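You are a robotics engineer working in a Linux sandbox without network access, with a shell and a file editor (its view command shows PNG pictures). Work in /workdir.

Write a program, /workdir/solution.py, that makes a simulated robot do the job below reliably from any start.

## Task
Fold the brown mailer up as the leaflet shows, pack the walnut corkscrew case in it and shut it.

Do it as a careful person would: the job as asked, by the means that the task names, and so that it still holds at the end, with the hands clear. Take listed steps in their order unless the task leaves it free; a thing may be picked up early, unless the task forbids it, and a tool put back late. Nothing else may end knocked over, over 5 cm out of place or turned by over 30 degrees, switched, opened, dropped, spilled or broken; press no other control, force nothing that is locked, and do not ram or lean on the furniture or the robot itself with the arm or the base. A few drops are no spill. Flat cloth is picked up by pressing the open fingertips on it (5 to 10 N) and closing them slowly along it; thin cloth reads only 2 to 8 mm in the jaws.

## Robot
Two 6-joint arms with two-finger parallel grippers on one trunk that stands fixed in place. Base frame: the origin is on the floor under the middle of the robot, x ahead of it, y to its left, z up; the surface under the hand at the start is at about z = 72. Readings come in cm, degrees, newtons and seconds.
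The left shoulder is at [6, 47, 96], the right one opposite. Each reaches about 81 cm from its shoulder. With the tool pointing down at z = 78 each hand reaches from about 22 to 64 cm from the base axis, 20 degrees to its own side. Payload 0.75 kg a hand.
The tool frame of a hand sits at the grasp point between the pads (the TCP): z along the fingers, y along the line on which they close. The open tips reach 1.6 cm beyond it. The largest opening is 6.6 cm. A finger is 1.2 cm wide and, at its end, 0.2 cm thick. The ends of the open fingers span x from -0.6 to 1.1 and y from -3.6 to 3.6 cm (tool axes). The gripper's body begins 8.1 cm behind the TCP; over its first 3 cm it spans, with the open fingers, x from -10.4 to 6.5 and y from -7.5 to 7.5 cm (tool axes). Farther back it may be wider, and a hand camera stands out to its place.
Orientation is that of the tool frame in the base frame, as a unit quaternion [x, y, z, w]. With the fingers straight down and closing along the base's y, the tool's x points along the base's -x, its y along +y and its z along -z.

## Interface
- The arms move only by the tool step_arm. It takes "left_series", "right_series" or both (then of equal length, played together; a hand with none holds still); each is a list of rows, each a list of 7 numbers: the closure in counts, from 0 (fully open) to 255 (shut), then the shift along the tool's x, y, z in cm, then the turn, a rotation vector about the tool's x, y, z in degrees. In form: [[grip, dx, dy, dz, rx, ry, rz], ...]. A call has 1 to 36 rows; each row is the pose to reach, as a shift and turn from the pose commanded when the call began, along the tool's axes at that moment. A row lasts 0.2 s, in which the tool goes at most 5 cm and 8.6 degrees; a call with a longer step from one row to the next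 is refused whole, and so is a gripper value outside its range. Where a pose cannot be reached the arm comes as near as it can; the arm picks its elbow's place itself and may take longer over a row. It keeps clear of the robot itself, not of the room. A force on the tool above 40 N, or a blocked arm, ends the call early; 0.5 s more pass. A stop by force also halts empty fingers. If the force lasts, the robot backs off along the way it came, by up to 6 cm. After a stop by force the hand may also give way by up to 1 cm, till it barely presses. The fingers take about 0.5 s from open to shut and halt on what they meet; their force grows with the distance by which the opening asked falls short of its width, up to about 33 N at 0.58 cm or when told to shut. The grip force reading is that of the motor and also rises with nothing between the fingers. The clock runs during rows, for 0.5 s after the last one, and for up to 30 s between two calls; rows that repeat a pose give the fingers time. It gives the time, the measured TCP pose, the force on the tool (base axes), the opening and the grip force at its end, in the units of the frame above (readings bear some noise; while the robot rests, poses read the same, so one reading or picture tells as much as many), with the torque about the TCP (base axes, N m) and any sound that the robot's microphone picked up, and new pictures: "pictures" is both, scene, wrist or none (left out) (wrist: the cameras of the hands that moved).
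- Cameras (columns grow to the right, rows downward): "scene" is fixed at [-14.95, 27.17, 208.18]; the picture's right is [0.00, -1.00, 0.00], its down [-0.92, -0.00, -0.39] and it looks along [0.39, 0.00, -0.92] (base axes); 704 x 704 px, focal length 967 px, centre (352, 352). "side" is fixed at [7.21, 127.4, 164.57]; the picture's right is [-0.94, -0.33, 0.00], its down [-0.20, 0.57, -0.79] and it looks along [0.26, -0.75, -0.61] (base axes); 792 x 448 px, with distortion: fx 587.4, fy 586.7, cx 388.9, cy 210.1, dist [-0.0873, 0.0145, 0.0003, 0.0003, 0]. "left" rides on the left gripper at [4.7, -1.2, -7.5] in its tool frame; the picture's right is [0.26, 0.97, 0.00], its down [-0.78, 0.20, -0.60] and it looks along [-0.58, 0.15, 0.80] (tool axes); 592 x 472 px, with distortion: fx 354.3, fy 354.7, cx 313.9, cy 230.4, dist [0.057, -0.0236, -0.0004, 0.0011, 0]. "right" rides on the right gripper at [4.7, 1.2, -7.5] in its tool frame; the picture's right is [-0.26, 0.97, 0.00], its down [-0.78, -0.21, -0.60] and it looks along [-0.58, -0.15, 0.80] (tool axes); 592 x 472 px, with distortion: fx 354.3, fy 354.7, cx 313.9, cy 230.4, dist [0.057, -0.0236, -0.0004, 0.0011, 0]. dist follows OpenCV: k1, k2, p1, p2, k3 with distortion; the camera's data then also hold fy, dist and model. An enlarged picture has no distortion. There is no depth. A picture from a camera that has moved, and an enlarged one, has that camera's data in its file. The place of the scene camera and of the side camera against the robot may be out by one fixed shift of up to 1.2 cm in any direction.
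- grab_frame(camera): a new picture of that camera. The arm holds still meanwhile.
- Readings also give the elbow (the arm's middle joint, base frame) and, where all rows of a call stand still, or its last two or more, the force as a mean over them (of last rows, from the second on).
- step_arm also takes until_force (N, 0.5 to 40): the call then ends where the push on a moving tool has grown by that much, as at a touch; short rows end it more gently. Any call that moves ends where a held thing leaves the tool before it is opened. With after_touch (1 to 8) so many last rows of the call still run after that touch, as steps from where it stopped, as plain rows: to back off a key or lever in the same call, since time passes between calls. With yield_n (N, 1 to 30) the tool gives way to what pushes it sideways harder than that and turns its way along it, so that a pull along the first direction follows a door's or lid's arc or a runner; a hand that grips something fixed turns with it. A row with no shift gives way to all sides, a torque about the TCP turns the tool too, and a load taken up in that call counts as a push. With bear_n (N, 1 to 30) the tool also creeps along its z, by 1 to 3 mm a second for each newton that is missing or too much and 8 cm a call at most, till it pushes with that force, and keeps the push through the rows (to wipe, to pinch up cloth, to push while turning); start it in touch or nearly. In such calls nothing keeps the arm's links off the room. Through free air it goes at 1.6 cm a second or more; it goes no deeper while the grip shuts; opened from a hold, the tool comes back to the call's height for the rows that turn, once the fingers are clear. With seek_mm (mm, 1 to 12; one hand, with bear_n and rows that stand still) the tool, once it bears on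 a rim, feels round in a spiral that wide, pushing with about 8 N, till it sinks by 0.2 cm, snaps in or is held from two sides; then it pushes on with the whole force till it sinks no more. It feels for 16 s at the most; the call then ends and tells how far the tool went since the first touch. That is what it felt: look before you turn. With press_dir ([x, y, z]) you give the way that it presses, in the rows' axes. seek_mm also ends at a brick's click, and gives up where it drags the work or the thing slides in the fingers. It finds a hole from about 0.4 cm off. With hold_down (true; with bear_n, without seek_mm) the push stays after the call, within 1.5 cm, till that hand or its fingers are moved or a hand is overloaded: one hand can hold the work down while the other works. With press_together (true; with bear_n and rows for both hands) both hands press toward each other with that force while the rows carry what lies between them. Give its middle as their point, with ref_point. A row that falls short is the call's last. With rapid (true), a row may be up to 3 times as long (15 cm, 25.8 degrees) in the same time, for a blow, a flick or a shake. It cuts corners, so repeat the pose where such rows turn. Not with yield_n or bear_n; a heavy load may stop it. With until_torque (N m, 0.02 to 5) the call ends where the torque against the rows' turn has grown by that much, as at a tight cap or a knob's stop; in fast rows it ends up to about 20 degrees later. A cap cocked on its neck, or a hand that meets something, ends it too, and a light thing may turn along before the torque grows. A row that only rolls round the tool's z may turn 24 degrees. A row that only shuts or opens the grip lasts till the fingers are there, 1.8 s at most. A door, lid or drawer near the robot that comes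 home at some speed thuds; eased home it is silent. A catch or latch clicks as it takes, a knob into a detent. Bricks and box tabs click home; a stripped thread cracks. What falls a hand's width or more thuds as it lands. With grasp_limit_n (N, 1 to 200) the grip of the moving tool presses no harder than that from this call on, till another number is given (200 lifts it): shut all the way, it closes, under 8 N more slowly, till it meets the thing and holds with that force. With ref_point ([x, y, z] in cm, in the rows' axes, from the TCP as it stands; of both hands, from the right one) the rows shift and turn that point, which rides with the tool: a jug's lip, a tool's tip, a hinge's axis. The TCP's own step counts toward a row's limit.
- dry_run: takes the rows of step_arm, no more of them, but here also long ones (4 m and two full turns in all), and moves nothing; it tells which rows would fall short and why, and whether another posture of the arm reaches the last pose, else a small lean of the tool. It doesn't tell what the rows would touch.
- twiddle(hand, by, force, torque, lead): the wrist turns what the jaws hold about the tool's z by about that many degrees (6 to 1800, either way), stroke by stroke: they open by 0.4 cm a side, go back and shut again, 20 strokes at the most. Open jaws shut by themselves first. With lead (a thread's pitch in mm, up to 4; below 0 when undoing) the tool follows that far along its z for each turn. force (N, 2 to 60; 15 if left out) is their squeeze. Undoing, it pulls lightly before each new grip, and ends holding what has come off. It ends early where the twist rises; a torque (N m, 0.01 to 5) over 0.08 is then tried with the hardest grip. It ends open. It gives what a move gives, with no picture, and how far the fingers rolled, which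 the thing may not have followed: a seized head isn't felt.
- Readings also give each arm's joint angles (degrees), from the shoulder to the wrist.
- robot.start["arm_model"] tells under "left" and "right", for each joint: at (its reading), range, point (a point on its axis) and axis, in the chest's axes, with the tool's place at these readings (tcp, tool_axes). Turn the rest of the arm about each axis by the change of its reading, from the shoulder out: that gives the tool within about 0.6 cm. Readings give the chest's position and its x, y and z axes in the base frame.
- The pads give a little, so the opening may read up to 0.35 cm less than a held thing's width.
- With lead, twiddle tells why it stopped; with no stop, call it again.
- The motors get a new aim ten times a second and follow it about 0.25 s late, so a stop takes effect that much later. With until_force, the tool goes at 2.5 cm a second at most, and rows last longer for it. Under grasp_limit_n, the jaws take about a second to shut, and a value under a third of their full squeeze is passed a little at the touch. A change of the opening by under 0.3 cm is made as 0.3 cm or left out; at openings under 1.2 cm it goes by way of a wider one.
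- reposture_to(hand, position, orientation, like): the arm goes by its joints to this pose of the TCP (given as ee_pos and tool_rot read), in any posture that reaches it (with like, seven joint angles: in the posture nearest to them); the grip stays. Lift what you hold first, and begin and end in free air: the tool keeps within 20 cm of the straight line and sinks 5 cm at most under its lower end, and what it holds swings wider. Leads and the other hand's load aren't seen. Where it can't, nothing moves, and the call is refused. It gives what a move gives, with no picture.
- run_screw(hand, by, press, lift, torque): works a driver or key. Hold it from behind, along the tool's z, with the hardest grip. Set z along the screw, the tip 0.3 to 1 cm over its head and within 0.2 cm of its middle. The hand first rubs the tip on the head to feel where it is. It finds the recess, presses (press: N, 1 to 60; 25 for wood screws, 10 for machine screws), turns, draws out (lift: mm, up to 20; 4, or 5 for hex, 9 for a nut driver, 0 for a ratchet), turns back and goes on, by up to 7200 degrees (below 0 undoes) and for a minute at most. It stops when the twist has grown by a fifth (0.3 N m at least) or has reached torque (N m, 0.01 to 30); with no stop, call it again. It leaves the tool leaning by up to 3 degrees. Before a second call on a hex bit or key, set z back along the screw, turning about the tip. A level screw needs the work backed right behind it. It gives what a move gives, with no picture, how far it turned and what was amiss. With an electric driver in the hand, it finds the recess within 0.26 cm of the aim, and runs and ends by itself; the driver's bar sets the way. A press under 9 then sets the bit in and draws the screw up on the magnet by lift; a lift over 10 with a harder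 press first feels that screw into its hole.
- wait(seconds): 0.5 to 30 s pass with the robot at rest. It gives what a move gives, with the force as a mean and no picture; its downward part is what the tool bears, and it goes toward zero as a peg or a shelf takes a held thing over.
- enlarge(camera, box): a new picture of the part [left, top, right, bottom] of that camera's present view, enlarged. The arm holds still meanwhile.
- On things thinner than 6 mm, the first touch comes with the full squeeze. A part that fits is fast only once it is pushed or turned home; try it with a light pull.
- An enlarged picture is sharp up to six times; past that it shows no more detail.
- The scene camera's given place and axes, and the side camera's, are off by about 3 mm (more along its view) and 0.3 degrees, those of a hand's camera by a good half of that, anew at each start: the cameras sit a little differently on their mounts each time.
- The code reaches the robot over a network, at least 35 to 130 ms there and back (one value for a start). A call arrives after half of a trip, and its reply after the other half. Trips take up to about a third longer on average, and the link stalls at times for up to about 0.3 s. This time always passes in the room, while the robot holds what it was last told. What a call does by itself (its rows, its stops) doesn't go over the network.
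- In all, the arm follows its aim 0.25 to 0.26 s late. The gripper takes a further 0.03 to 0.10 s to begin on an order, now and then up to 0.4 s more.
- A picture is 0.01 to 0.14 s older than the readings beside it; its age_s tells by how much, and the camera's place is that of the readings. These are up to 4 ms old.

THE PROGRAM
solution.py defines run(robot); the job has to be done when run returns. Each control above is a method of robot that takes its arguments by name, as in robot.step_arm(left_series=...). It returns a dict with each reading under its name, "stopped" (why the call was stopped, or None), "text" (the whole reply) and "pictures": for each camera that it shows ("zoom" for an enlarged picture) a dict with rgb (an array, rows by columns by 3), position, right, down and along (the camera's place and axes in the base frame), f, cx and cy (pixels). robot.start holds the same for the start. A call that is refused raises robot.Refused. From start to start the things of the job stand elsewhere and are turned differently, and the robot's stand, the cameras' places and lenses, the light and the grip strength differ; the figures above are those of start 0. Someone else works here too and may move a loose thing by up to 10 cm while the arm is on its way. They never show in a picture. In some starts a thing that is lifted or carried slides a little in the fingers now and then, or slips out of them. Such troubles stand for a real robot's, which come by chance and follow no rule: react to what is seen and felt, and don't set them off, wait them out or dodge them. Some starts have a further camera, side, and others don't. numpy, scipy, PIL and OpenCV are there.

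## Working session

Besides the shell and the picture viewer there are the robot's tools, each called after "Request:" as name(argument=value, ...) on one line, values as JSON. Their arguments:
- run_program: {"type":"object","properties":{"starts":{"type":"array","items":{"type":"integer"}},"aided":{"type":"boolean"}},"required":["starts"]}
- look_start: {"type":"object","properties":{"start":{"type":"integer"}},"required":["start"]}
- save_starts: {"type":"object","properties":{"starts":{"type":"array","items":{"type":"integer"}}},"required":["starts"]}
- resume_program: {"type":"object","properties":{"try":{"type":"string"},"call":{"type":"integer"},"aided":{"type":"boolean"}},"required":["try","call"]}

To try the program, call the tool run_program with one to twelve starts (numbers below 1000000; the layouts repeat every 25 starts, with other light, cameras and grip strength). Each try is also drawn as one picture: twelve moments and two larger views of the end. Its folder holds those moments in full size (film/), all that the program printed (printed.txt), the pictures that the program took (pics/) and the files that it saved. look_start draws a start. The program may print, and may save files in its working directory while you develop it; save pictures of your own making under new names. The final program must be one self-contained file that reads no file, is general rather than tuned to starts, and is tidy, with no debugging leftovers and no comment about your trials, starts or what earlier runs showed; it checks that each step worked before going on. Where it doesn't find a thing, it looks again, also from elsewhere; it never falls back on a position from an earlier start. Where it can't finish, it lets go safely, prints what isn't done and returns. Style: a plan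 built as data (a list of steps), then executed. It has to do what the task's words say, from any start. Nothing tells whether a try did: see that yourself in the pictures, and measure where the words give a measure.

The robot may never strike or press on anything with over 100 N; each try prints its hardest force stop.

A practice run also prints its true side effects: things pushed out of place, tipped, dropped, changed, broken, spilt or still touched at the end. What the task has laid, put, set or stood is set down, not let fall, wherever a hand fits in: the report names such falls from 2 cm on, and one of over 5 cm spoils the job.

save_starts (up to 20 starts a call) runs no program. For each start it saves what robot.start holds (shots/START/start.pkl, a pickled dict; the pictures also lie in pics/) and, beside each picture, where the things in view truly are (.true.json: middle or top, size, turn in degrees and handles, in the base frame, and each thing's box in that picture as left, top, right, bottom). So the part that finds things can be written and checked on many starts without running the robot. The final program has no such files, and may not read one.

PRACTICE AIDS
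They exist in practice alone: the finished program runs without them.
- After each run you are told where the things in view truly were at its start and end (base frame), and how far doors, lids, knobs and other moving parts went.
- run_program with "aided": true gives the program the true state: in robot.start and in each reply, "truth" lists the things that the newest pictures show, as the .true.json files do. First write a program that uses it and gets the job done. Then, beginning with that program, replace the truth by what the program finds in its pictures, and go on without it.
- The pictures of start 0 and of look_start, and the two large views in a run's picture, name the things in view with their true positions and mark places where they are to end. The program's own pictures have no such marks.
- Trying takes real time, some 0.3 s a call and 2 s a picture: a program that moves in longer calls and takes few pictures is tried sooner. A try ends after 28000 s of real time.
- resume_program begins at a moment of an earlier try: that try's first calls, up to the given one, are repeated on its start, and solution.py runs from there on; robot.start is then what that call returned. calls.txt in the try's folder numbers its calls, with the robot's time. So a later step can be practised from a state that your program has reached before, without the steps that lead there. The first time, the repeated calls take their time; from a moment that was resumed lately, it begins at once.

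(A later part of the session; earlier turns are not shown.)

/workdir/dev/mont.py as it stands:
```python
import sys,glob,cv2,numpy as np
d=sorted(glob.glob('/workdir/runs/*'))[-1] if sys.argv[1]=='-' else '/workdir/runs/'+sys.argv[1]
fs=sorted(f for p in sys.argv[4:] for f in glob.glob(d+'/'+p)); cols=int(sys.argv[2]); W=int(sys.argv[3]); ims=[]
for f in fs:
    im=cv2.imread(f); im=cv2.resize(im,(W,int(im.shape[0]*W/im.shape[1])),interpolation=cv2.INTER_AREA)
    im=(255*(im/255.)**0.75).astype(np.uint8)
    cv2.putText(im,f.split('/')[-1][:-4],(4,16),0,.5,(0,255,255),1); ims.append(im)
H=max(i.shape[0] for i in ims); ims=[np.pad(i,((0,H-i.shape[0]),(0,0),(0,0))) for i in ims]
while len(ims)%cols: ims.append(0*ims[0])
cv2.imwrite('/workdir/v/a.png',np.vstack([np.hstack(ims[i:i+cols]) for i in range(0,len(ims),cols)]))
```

```bash
cd /workdir && ls && ls src dev && wc -l src/*.py dev/devlib.py && cat b.sh l.sh && ls runs | tail -8
```

```text
__pycache__
b.sh
dev
l.sh
pics
runs
shots
solution.py
src
start0
state
v
dev:
devlib.py
e1.py
e10.py
e11.py
e12.py
e12b.py
e13.py
e14.py
e15.py
e16.py
e17.py
e18.py
e19.py
e2.py
e20.py
e21.py
e22.py
e23.py
e24.py
e25.py
e26.py
e27.py
e28.py
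e29.py
e3.py
e30.py
e4.py
e5.py
e6.py
e7.py
e8.py
e9.py
f_job_046.py
f_job_051.py
f_job_friction.py
f_job_loosen.py
f_job_old.py
f_job_ratchet.py
fake.py
fit0.py
fit1.py
fit2.py
fric.py
ik.py
lib0.py
mont.py
opt.py
stiff.py
t1.py
t2.py
t3.py
u.py

src:
a_geom.py
b_arm.py
c_model.py
c_room.py
d_see.py
e_eyes.py
f_job.py
   92 src/a_geom.py
  208 src/b_arm.py
   53 src/c_model.py
   86 src/c_room.py
  139 src/d_see.py
  116 src/e_eyes.py
  520 src/f_job.py
   91 dev/devlib.py
 1305 total
#!/bin/bash
cd /workdir; cat src/[a-y]_*.py dev/devlib.py dev/$1.py > solution.py; python3 -m py_compile solution.py
#!/bin/bash
cd /workdir; d=$(ls -d runs/* | tail -1); cut -c1-${W:-230} $d/log.txt; tail -1 $d/calls.txt | cut -c1-60; [ -n "$1" ] && python3 dev/mont.py - "$@"; true
051_start2
052_start2
053_start2
054_start2
055_start2
056_start2
057_start2
058_start2
```

```bash
cd /workdir && cat src/f_job.py
```

```text
# ---------------------------------------------------------------- folding
# Poses are written for the right hand in the mailer's frame; the left hand takes their mirror images.

LEFT, RIGHT, BOTH = ("left",), ("right",), HANDS
DEEPEST = 152   # degrees to which a crease can be folded
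SET = 87        # degrees at which it rests after it has been held there


def tips(point, R, y=0.0, x=0.25):
    """Tool pose that puts a spot of the fingers' ends at a point."""
    return pose(np.asarray(point, float) - R @ [x, y, 1.6], R)


def back_off(T, by):
    return T @ pose((0, 0, -by))


def raised(T, by):
    return pose((0, 0, by)) @ T


def turn_about(T, point, vec):
    R = rot(vec)
    return pose(np.asarray(point) - R @ point, R) @ T


def side_folds(outer, roll):
    """Angles of a side flap's three creases; the one nearer the base takes most of the roll."""
    top = np.interp(roll, [0, 24, 100, 130, 180], [0, 13, 88, 100, 90])
    return {"right outer": outer, "right top": top, "right inner": roll - top}


def other(hand):
    return HANDS[hand == "left"]


class Job:
    slow = False
    def __init__(self, rig, eyes):
        self.rig, self.eyes = rig, eyes
        self.box = None
        self.holder = None
        self.angles = {name: 0.0 for name in PANELS}

    def world(self, hand, T):
        return self.box @ (T if hand == "right" else MIRROR_X @ T @ MIRROR_Y)

    def here(self, hand):
        T = inv(self.box) @ self.rig.arms[hand].true()
        return T if hand == "right" else MIRROR_X @ T @ MIRROR_Y

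    def go(self, hands, way, speed=12.0, gaps=None, force=None, **options):
        """Move through poses; force: what the fingertips are to push with, one for all poses or one for each."""
        way = way if isinstance(way, list) else [way]
        forces = np.broadcast_to(0.0 if force is None else force, (len(way), 3))
        ways = {h: [self.rig.arms[h].loaded(self.world(h, T), self.box[:3, :3] @ (F * [SIDE[h], 1, 1]))
                    for T, F in zip(way, forces)] for h in hands}
        self.aimed = way[-1]
        return self.rig.move(ways, speed, gaps, **options)

    def travel(self, hand, T, gap=None):
        """Go through free air to a pose in the base frame, round the mailer and the other hand."""
        arm, rest = self.rig.arms[hand], self.rig.arms[other(hand)]
        obstacles = np.vstack([apply(self.box, card_points(self.angles)), apply(rest.true(), hand_points(rest.gap))])
        corners = find_route(arm, arm.reach(T), max(arm.opening, gap or 0), obstacles)
        return self.rig.play({hand: self.rig.swing_path(hand, corners)}, gap, free=True)

    def swing(self, hands, T, gap=None):
        for hand in hands:
            self.travel(hand, self.world(hand, T), gap)

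    def park(self, hands):
        for hand in hands:
            self.travel(hand, parked(hand))

    def lift_off(self, hands, by=6):
        here = {h: raised(self.rig.arms[h].true(), 0.8) for h in hands}
        self.rig.move({h: [T, back_off(T, by)] for h, T in here.items()}, 10, free=True)

    def dwell(self, seconds):
        self.rig.take(self.rig.robot.wait(seconds=seconds))

    def poke(self, hand, point):
        """Pose in the base frame of the shut fingertips at a point, leaning no more than the reach needs."""
        arm = self.rig.arms[hand]
        ray = (point - arm.shoulder) * [1, 1, 0]
        lean = degrees(np.arcsin(np.clip((np.linalg.norm(ray) - 55) / 21.6, 0, 0.75)))
        return tips(point, rot(lean * np.cross(unit(ray), [0, 0, 1])) @ aim(0, 0))

    def drag(self, goal, spots):
        """Slide the flat blank to a pose under fingertips that press on it."""
        rig = self.rig
        far = max(np.linalg.norm(apply(goal, (*p, 0)) - apply(self.box, (*p, 0))) for p in spots.values())
        poses = [blend(self.box, goal, s) for s in np.linspace(0, 1, int(far / 1.2) + 2)]
        ways = {h: [self.poke(h, apply(B, (*p, CARD))) for B in poses] for h, p in spots.items()}
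        rig.swing({h: raised(w[0], 6) for h, w in ways.items()}, 0)
        rig.move({h: raised(w[0], 0.6) for h, w in ways.items()}, 8, free=True)
        rig.move({h: [raised(T, -0.4) for T in w] for h, w in ways.items()}, 7)
        behind = {h: pose((w[-1][:3, 3] - rig.arms[h].true()[:3, 3]) * [1, 1, 0]) for h, w in ways.items()}
        rig.move({h: behind[h] @ raised(w[-1], -0.4) for h, w in ways.items()}, 4)
        rig.move({h: [raised(rig.arms[h].true(), z) for z in (-0.2, 1, 6)] for h in ways}, 7)
        self.box = goal

    def hold(self, hand, T, gap=OPEN, force=14):
        """Hold the mailer down with the fingertips."""
        self.swing((hand,), back_off(T, 9), gap)
        self.go((hand,), back_off(T, 0.7), 9, free=True)
        self.go((hand,), [T, T], 3, force=[(0, 0, -3), (0, 0, -force)])
        self.holder = (hand, self.world(hand, T), force)
        self.rig.arms[hand].braced = True
        self.note("held", (hand,))

    def let_go(self, by=9):
        hand, self.holder = self.holder[0], None
        self.rig.arms[hand].braced = False
        self.lift_off((hand,), by)

    def stroke(self, hand, way, speed=6.0):
        """Work through stations of pose, opening and push, while the holding hand takes the reaction."""
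        if self.slow and len(way) > self.slow:
            for k in range(0, len(way), self.slow):
                self.stroke(hand, way[k:k + self.slow], speed)
                self.note(f"k{k}", (hand,))
            return
        pushes = [self.box[:3, :3] @ (np.array(F) * [SIDE[hand], 1, 1]) for _, _, F in way]
        ways = {hand: [self.rig.arms[hand].loaded(self.world(hand, T), F) for (T, _, _), F in zip(way, pushes)]}
        gaps = {hand: [gap for _, gap, _ in way]}
        self.aimed = way[-1][0]
        if self.holder:
            helper, T, force = self.holder
            ways[helper] = [self.rig.arms[helper].loaded(T, F * [-0.8, -0.8, 0] - [0, 0, force]) for F in pushes]
        self.rig.move(ways, speed, gaps)

    def catch(self, hand, station, above=7):
        """Set a fingertip on the table by a flap's edge, press it against the edge and begin to lift, slowly."""
        T, gap, push = station
        outside = pose(-1.0 * unit(push)) @ T
        self.swing((hand,), raised(outside, above), gap)
        self.go((hand,), raised(outside, 0.5), 9, free=True)
        way = [(outside, gap, (0, 0, -6))] + [(T, gap, s * push - [0, 0, down]) for s, down in ((0.5, 6), (1, 6), (1, 6), (1, 4), (1, 2), (1, 0))]
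        self.stroke(hand, way + [(raised(T, z), gap, push) for z in (0.1, 0.25)], 2.5)

    def loosen(self, hand, crease, outward, span, tilt, roll=90, low=2.5):
        """Pinch a flat panel between its crease and its far edge and tilt the hand, so that the panel stays a little raised."""
        hands, press = (hand,), (0, 0, -10)
        wide, along = min(span + 1.4, OPEN), rot_z(outward)[:, 0]

        def pinned(angle, gap, inside=0.0):
            return tips(np.r_[crease, CARD] - inside * along, aim(outward + 180, -angle, roll), np.sign(roll) * (gap / 2 + 0.2))

        T = pinned(-low, wide, (wide - span) / 2 + 0.05)
        self.swing(hands, raised(T, 7), wide)
        self.go(hands, raised(T, 0.5), 9, free=True)
        self.go(hands, T, 3, force=(0, 0, -5))
        self.go(hands, [pinned(-low, span - 0.35)] * 5, 3, 0, force=press, grasp_limit_n=20)
        self.note("pinched", hands)
        gap = self.rig.arms[hand].gap
        self.go(hands, [pinned(a, gap) for a in np.linspace(-low, tilt, 7)[1:]], 6, force=press)
        self.note("tilted", hands)
        self.dwell(5)
        self.note("dwelt", hands)
        self.go(hands, pinned(0.7 * tilt, gap), 6, force=(0, 0, -5))
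        self.note("eased", hands)
        self.go(hands, [raised(pinned(0.6 * tilt, gap), 0.5)] + [raised(pinned(0.55 * tilt, gap + 1, 0.3), 0.6)] * 2, 3, [0, gap + 1, gap + 1], grasp_limit_n=200)
        self.note("opened", hands)
        self.go(hands, [raised(pinned(0.4 * tilt, gap + 1, 0.3), 2), raised(pinned(5, gap + 1), 7)], 9, free=True)
        self.note("off", hands)

    def raise_front(self, hand):
        def station(a, load=1.0):
            R = rot_y(16) @ aim(90, np.interp(a, [80, 130], [5.5, 12]), 90)
            gap = np.interp(a, [50, 100], [OPEN, 3])
            if a < 82:
                point = on_panel("front", {"front": a}, 6, -9.95) - (0, 0, 1.1)
            else:
                point = on_panel("front", {"front": a}, 6, -8.85)
            push = np.interp(a, [25, 50, 62, 90, 130, 150], [1, 4, 6.5, 6, 4.5, 3]) * np.array([-0.25, 1, 0])
            return tips(point, R, -gap / 2, 0.0), gap, load * (push + [0, 0, np.interp(a, [80, 130, 150], [0, -4.5, -6])])

        self.hold(other(hand), tips((1.2, 4.5, CARD), aim(180, 28, 180), x=-0.3))
        T = pose((0, -1.2, 0)) @ station(25)[0]
        self.swing((hand,), raised(T, 6), OPEN)
        self.go((hand,), T, 9, free=True)
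        self.stroke(hand, [station(a) for a in np.linspace(25, DEEPEST, 18)], 4)
        self.note("over", (hand,))
        self.dwell(10)
        self.note("dwelt", (hand,))
        self.stroke(hand, [station(a, s) for a, s in ((140, 0.3), (122, 0.2), (105, 0.1), (88, 0), (72, 0))], 8)
        self.angles["front"] = SET
        self.lift_off((hand,), 9)
        self.note("off", (hand,))

    def lift_lid(self, hand, to=76):
        """Lift a wing's rear edge on one corner of a fingertip, roll the other corner in under it and carry it up."""
        def station(a, tilt, turn, load=1.0):
            edge = on_panel("lid", {"back": a, "lid": min(0.8 * a, 11) * load}, 9.0, 18.86)
            R = rot(tilt * np.array([0.34, 0.94, 0])) @ aim(np.interp(a, [25, to], [-110, -97]) + turn, 5.5 + 0.2 * tilt, 90)
            push = np.interp(a, [10, 16, 30, to], [6.5, 5, 4, 2.3]) * np.array([-0.4, -0.92, 0])
            return tips(edge - (0, 0, np.interp(a, [35, to], [0, 1.5])), R, -OPEN / 2, -0.3), OPEN, load * push

        self.hold(other(hand), tips((2.5, 0.3, CARD), aim(90, 14, 180), x=-0.3))
        self.catch(hand, station(0, 0, 14))
        self.stroke(hand, [station(a, 0, 14) for a in (1.5, 2.5, 4, 6)], 2.5)
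        self.note("lifted", (hand,))
        self.stroke(hand, [station(7, 14, 14), station(8, 30, 14), station(8, 30, -6)], 2.5)
        self.note("rolled", (hand,))
        self.stroke(hand, [station(a, 30, -6) for a in (10, 12, 15, 18, 22, 26, 30)], 3)
        self.note("past", (hand,))
        self.stroke(hand, [station(a, np.interp(a, [30, 60], [30, 12]), -4) for a in np.linspace(30, to, 8)[1:]], 6)
        self.note("up", (hand,))
        self.dwell(3)
        self.stroke(hand, [station(a, 12, 0, 0) for a in (to - 15, to - 30, to - 45, to - 54)], 10)
        self.angles["back"] = 38
        self.lift_off((hand,), 7)
        self.note("off", (hand,))

    def raise_back(self, hand):
        """Push the lid over from behind, sliding towards its crease so that the back wall takes the bend."""
        def station(a, load=1.0):
            R = rot((-np.interp(a, [38, 90, 130], [14, 20, 24]), 0, 0)) @ aim(180, np.interp(a, [38, 100], [45, 25]))
            folds = {"back": a, "lid": load * np.interp(a, [38, 65, 115, 140], [0, 10, 10, 5])}
            x, y = np.interp(a, [80, 130], [3, 0.5]), np.interp(a, [114, 140], [22, 10.8])
            point = on_panel("lid", folds, 4.8, 24.15) - (1.8, 0, 2) if a < 80 else on_panel("lid", folds, x, y)
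            push = np.interp(a, [38, 60, 130, 145], [0, 26, 26, 36]) / (y - 5.15)
            return tips(point, R, -0.2), 0, load * push * np.array([0, -sin(radians(a)), cos(radians(a))])

        self.hold(other(hand), tips((15.8, 0, CARD), aim(180, 25, 180), x=-0.3))
        T = pose((0, 1.3, 0)) @ station(self.angles["back"], 0)[0]
        self.swing((hand,), back_off(T, 8), 0)
        self.go((hand,), T, 10, free=True)
        self.stroke(hand, [station(a) for a in np.linspace(self.angles["back"], 110, 9)], 10)
        self.note("upright", (hand,))
        self.stroke(hand, [station(a) for a in np.linspace(116, DEEPEST, 8)], 7)
        self.note("over", (hand,))
        self.dwell(7)
        self.stroke(hand, [station(a, 0) for a in (140, 130, 120, 110, 95, 81)], 12)
        self.angles["back"] = SET
        self.lift_off((hand,), 6)
        self.note("off", (hand,))

    def grip_front(self, hand, force=10):
        """Take the front wall by its faces and hold the mailer down by it."""
        T = tips((4.0, -5.15, 2.7), aim(180, 42))
        if self.angles[hand + " outer"] > 60:
            T = tips((4.3, -5.15, 2.7), aim(180, 29, 180))
        self.swing((hand,), raised(T, 5), 3)
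        self.go((hand,), T, 9, free=True)
        self.rig.rest((hand,), 3, 0)
        self.go((hand,), [T, T], 3, force=[(0, 0, -3), (0, 0, -force)])
        self.holder = (hand, self.world(hand, T), force)
        self.rig.arms[hand].braced = True
        self.note("gripped", (hand,))

    def release_front(self, gap=2.5):
        (hand, T, _), self.holder = self.holder, None
        self.rig.arms[hand].braced = False
        self.rig.move({hand: [T, T, T, raised(T, 6)]}, 9, [0, gap, gap, gap], free=True)

    def fold_ear(self, hand, wall):
        name = f"right {wall} ear"

        def station(b, load=1.0):
            folds = {wall: np.interp(b, [0, 20, 100, 140], [self.angles[wall], 90, 90, 90 if wall == "front" else 81]), name: b}
            push = 2.0 * load * panel_poses(folds)[name][:3, 2] - (0, 0, np.interp(b, [60, 120], [0, 0.5]))
            if wall == "back":
                R = aim(np.interp(b, [0, 80, 155], [192, 168, 154]), 53, 90)
                return tips(on_panel(name, folds, 12.0, 7.3), R, 0, np.interp(b, [0, 60, 120], [1.0, 0.6, -0.3])), 0, push
            point = on_panel(name, folds, 12.0, -7.3)
            gap = float(np.clip(point[1] + 7.2, 1.5, 5.5))
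            return tips(point, aim(180, 36), -gap / 2 - np.interp(b, [0, 40, 110], [0.6, 0.2, 0]), np.interp(b, [20, 60], [0.25, -0.2])), gap, push

        T, gap, push = station(-18)
        T = pose(-0.8 * unit(push)) @ T
        self.swing((hand,), back_off(T, 7), gap)
        self.go((hand,), T, 9, free=True)
        self.stroke(hand, [station(b) for b in np.linspace(-12, 155, 15)], 5)
        self.note("over", (hand,))
        self.dwell(7)
        T, gap, _ = station(80)
        self.stroke(hand, [station(b, 0) for b in (140, 120, 100, 80)] + [(back_off(raised(T, 1), 7), gap, (0, 0, 0))], 9)
        self.angles[f"{hand} {wall} ear"] = SET
        self.note("off", (hand,))

    def lift_side(self, hand):
        """Tilt the mailer by its front wall, put the fingers under the side flap's edge and carry it up."""
        def station(a, t, load=1.0):
            R = aim(np.interp(a, [40, 90], [180, 168]), 42)
            folds, slope = side_folds(a, t), a + t
            point = on_panel("right inner", folds, 18.97, -2.2) + 2.2 * (rot_y(14.6) @ R[:, 2]) * np.array([1, 0, 1])
            if slope > 63:
                point = on_panel("right inner", folds, 16.8, -2.2)
            push = load * 2.0 * np.array([-sin(radians(slope)), 0, cos(radians(slope))])
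            return tips(point, R, 0, -0.3), 2.0, push

        helper, held, force = self.holder
        s, far = SIDE[hand], 9.0 if self.angles[other(hand) + " outer"] > 60 else 19.0
        tilt = degrees(3.6 / (19 + far))
        tilted = self.box @ turn_about(inv(self.box) @ held, (-s * far, 0, 0), (0, -s * tilt, 0))
        T, gap, _ = station(12, 8)
        self.swing((hand,), pose((4, 0, 6)) @ T, gap)
        self.rig.arms[helper].braced = False
        self.rig.move({helper: [held, tilted]}, 3)
        self.note("tilted", (helper,)); self.snap("tilted", (s * 8, 0, 3), 14)
        self.go((hand,), [pose((3, 0, 0)) @ T, T], 8, free=True)
        self.note("under", (hand,))
        self.stroke(hand, [station(13, 10), station(15, 12)], 2)
        self.rig.arms[helper].braced = True
        self.note("down", (hand,))
        self.stroke(hand, [station(a, np.interp(a, [15, 40], [12, 14])) for a in (22, 30, 40, 50, 60, 70, 80, 88)], 6)
        self.note("up", (hand,))
        self.stroke(hand, [station(90, t) for t in (30, 50, 70)], 6)
        self.note("over", (hand,)); self.snap("over", (s * 8, 0, 3), 10)
        self.dwell(4)
        self.stroke(hand, [station(a, t, 0) for a, t in ((80, 55), (65, 45), (50, 35), (38, 28))], 9)
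        self.angles.update({hand + " outer": 48, hand + " top": 35})
        self.lift_off((hand,), 4)
        self.note("off", (hand,))

    def roll_side(self, hand):
        """Push the inner wall over the ears and down with one finger while the other backs the outer wall, then clamp."""
        def station(a, t, load=1.0):
            folds, slope = side_folds(a, t), a + t
            point = on_panel("right inner", folds, np.interp(t, [110, 150], [17.4, 18.0]), -1.5)
            gap = max(np.interp(t, [90, 115], [9.7, 9.05]) - point[0], 2.0 if t < 100 else 0)
            push = load * np.interp(t, [40, 80, 110], [1.5, 3, 4]) * panel_poses(folds)["right inner"][:3, 2]
            R = rot((12, 0, 0)) @ aim(180, np.interp(slope, [110, 180], [12, 2]), -90)
            return tips(point, R, -gap / 2 - np.interp(slope, [150, 210], [0.2, 0])), gap, push * [t < 105, 0, 1]

        clicks = self.rig.clicks
        T, gap, _ = station(38, 28)
        T = pose((0.8, 0, 0)) @ T
        self.swing((hand,), raised(T, 5), gap)
        self.go((hand,), T, 9, free=True)
        self.stroke(hand, [station(*w) for w in ((50, 38), (62, 48), (74, 58), (84, 70), (89, 82), (90, 94))], 6)
        self.stroke(hand, [station(90, t) for t in (106, 118, 130, 140, 150, 158)], 4)
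        self.note("t160", (hand,))

        def clamp(lean, gap, z=1.1):
            return tips((9.0, -1.5, z), rot((12, 0, 0)) @ aim(180, lean, -90), gap / 2), 0, (0, 0, 0)

        self.stroke(hand, [clamp(-3, 2.0)] * 3, 3)
        self.note("clamp", (hand,))
        for out, back in ((8, -6), (12, -8), (14, -10), (14, -10)):
            for lean in (out, back):
                self.stroke(hand, [clamp(lean, self.rig.arms[hand].gap)], 3)
                self.note("rock", (hand,))
            if self.rig.clicks > clicks:
                break
        self.stroke(hand, [clamp(0, self.rig.arms[hand].gap)], 3)
        T = station(90, 180)[0]
        self.stroke(hand, [(T, 2.4, (0, 0, 0))] * 2 + [(raised(T, 7), 2.4, (0, 0, 0))], 9)
        self.angles.update({k.replace("right", hand): v for k, v in side_folds(90, 180).items()})
        self.note("off", (hand,))

    def nudge_back(self, hand):
        """Push the lid forward by its wing, so that the back wall rests as upright as it can."""
        def station(a):
            return tips(on_panel("lid", {"back": a}, 9.5, 15.5), aim(186, 50, 90), 0, 1.0), 0, (0, 0, 0)

        self.swing((hand,), back_off(station(68)[0], 6), 0)
        self.go((hand,), station(68)[0], 9, free=True)
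        self.stroke(hand, [station(a) for a in (80, 90, 100)], 6)
        self.note("nudged", (hand,))
        self.stroke(hand, [station(90), station(78), (back_off(station(78)[0], 6), 0, (0, 0, 0))], 8)
        self.note("off", (hand,))

    def slide(self, goal):
        """Slide the mailer to another place by its front wall."""
        hand, T, force = self.holder
        arm, moved = self.rig.arms[hand], goal @ inv(self.box) @ T
        arm.braced = False
        self.rig.move({hand: [T, moved]}, 6)
        held = self.rig.arms[hand].loaded(moved, np.array([0, 0, -force]))
        self.rig.move({hand: [held, held]}, 3)
        arm.braced, self.box, self.holder = True, goal, (hand, moved, force)

    def case_grasp(self, case):
        """The case's frame turned to point away from the arm, and the pose in it from which to take the case."""
        arm = self.rig.arms["right"]
        if case[:3, 0] @ (case[:3, 3] - arm.shoulder) < 0:
            case = case @ pose(R=rot_z(180))
        for lean in range(6, 37, 5):
            grasp = tips((0, 0, 0.7 + 0.01 * lean), aim(0, lean))
            if arm.solve(pose(1.5 * unit(case[:3, 3] - arm.shoulder)) @ case @ grasp) is not None:
                return case, grasp
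        return case, None

    def pick_case(self):
        case, self.grasp = self.case_grasp(self.case)
        T = case @ self.grasp
        self.travel("right", raised(T, 7), OPEN)
        self.rig.move({"right": T}, 8, free=True)
        self.rig.rest(RIGHT, 3, 0)
        self.rig.arms["right"].load = apply(inv(self.grasp), CASE_POINTS)
        self.note("took", RIGHT)
        self.rig.move({"right": raised(T, 9)}, 10)
        self.note("lifted", RIGHT)

    def pack(self):
        def held(y, z, tilt):
            return turn_about(pose((0, y, z), rot_z(180)), (0, y - 2.4, z), (tilt, 0, 0)) @ self.grasp

        self.swing(RIGHT, pose((17, 0, 0)) @ held(-2.5, 8.5, 16))
        self.go(RIGHT, held(-2.5, 8, 16), 15, free=True)
        self.note("above", RIGHT)
        self.go(RIGHT, [held(-1.2, 5.3, 16), held(0.1, 2, 16), held(0.5, 0.5, 16)], 5)
        self.note("in", RIGHT)
        self.go(RIGHT, [held(0.5, CARD, 16), held(0.3, CARD, 10)], 3, force=(0, 0, -3))
        self.note("down", RIGHT)
        self.rig.rest(RIGHT, 3, 5.6)
        self.rig.arms["right"].load = Arm.load
        self.note("open", RIGHT)
        self.go(RIGHT, [held(0.3, 1, 10), held(-0.5, 3, 16), held(-3, 7, 16)], 8, free=True)
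        self.note("off", RIGHT)

    def tuck_grip(self, angles, roll):
        slope = angles["back"] + angles["lid"] + angles["tuck"] - 90
        return tips(on_panel("tuck", angles, 4, 21.2, CARD / 2), rot((slope, 0, 0)) @ aim(180, 16, roll))

    def grip_tuck(self, hand, roll, force=8):
        T = self.tuck_grip(self.angles, roll)
        self.swing((hand,), back_off(T, 6), 5)
        self.go((hand,), T, 9, free=True)
        self.rig.rest((hand,), 4, 0)
        self.go((hand,), [T, T], 3, force=[(0, 0, -3), (0, 0, -force)])
        self.holder = (hand, self.world(hand, T), force)
        self.rig.arms[hand].braced = True
        self.note("gripped", (hand,))

    def fold_wing(self, hand):
        def station(w, load=1.0):
            folds, marks = {**self.angles, "right wing": w}, [0, 45, 90, 125, 155]
            forward = np.interp(w, marks, [-12, -5, 8, 20, 32]) + folds["back"] + folds["lid"] - 90
            R = rot((forward, 0, 0)) @ aim(180, np.interp(w, marks, [28, 25, 20, 12, 6]), 90)
            x, y = np.interp(w, marks, [0.85, 0.8, 0.25, -0.3, -0.3]), np.interp(w, marks, [0, 0.2, 0.25, 0.2, 0.1])
            push = load * np.interp(w, [0, 15], [1, 4.4]) * panel_poses(folds)["right wing"][:3, 2]
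            return tips(on_panel("right wing", folds, 10.9, 16.7), R, y, x), 0, push

        T = pose((0, 1.2, 0)) @ station(0)[0]
        self.swing((hand,), back_off(T, 7), 0)
        self.go((hand,), T, 9, free=True)
        self.stroke(hand, [station(w) for w in np.linspace(0, 155, 14)], 5)
        self.note("over", (hand,))
        self.dwell(2.5)
        T = station(75)[0]
        self.stroke(hand, [station(w, 0) for w in (140, 120, 100, 75)] + [(back_off(T, 7), 0, (0, 0, 0))], 9)
        self.angles[hand + " wing"] = SET
        self.note("off", (hand,))

    def fold_tuck(self):
        """Take the tuck flap by its end and roll the hand about its crease."""
        def station(t, forward=1.0):
            folds = {**self.angles, "lid": np.interp(forward * t, [0, 30], [self.angles["lid"], 10]), "tuck": t}
            R = rot((folds["back"] + folds["lid"] + t - 90, 0, 0)) @ aim(180, 72, 180)
            return tips(on_panel("tuck", folds, 5.2, 21.9, CARD / 2), R)

        T = station(self.angles["tuck"], 0)
        self.swing(RIGHT, back_off(T, 6), 5)
        self.go(RIGHT, T, 9, free=True)
        self.rig.rest(RIGHT, 4, 0)
        self.note("gripped", RIGHT)
        self.go(RIGHT, [station(t) for t in np.linspace(10, 106, 13)], 6, force=(0, 0, -1.5), spin=24)
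        self.note("over", RIGHT)
        self.dwell(7)
        self.note("dwelt", RIGHT)
        self.go(RIGHT, [station(t, f) for t, f in ((95, 0.3), (85, 0.2), (75, 0.15), (66, 0.1), (58, 0))], 6, spin=24)
        self.note("back", RIGHT)
        self.go(RIGHT, [station(58, 0)] * 2 + [back_off(station(58, 0), 5)], 9, 3, free=True)
        self.angles["tuck"] = 58
        self.note("off", RIGHT)

    def close_lid(self):
        """Fold the tuck under one fingertip, pinch the corner of lid and tuck, carry it in and press the lid home."""
        def corner(lid, tuck):
            """The fingertips' spots on the tuck and the lid, and the two creases."""
            folds = {**self.angles, "lid": lid, "tuck": tuck}
            return [on_panel(name, folds, 0, y) for name, y in (("tuck", 22.4), ("lid", 17.4), ("lid", 19.9), ("lid", 9.95))]

        def hand(tilt):
            return rot((tilt, 0, 0)) @ aim(180, np.interp(tilt, [5, 30], [26, 12]))

        def pushing(lid, tuck, gap, tilt, moments=(0, 0)):
            spot, _, *creases = corner(lid, tuck)
            force = np.linalg.solve([np.cross([1, 0, 0], spot - crease)[1:] for crease in creases], moments)
            return tips(spot, hand(tilt), gap / 2, 0.75), gap, np.r_[0, force]

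        def pinching(lid, tuck, along):
            front, rear, *_ = corner(lid, tuck)
            gap, tilt = np.linalg.norm(front - rear), lid + tuck / 2 - 90
            return tips(front, hand(tilt), gap / 2, 0.75), gap, rot((lid, 0, 0)) @ [0, -2.8, -along]

        def pressing(lid, gap, tilt, down):
            return tips(corner(lid, 90)[1], hand(tilt), -gap / 2, 0.75), gap, (0, 0, -down)

        lid, tuck = self.angles["lid"], self.angles["tuck"]
        T, gap, _ = pushing(lid, tuck, 4.6, 5)
        T = pose((0, 0.5, 0.5)) @ T
        self.swing(RIGHT, raised(T, 3), gap)
        self.go(RIGHT, T, 9, free=True)
        self.note("at", RIGHT)
        self.stroke("right", [pushing(*w) for w in (
            (lid + 3, tuck + 6, 4.6, 3, (3, 8)), (12, 72, 4.6, 0, (10, 20)), (17, 82, 4.6, -4, (15, 22)),
            (22, 91, 4.5, -7, (20, 22)), (26, 99, 4.2, -9, (21, 22)), (28, 105, 3.7, -10, (21, 22)))], 3)
        self.note("pushed", RIGHT)
        self.stroke("right", [pinching(30, 112, 6), pinching(32, 122, 3)], 2)
        self.note("pinched", RIGHT)
        self.stroke("right", [pinching(a, 122, 2) for a in (38, 46, 54, 60, 65, 70, 74)], 4)
        self.note("entered", RIGHT)
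        self.stroke("right", [pressing(74, 3.6, 30, 4), pressing(76, 5, 12, 5), pressing(83, 5, 8, 8), pressing(90, 5, 8, 12), pressing(90, 5, 8, 14)], 3)
        self.note("pressed", RIGHT)
        self.dwell(8)
        self.note("dwelt", RIGHT)
        self.angles.update(lid=90, tuck=90)
        self.lift_off(RIGHT, 8)
        self.note("off", RIGHT)

    def note(self, tag, hands, y=0):
        pass
```

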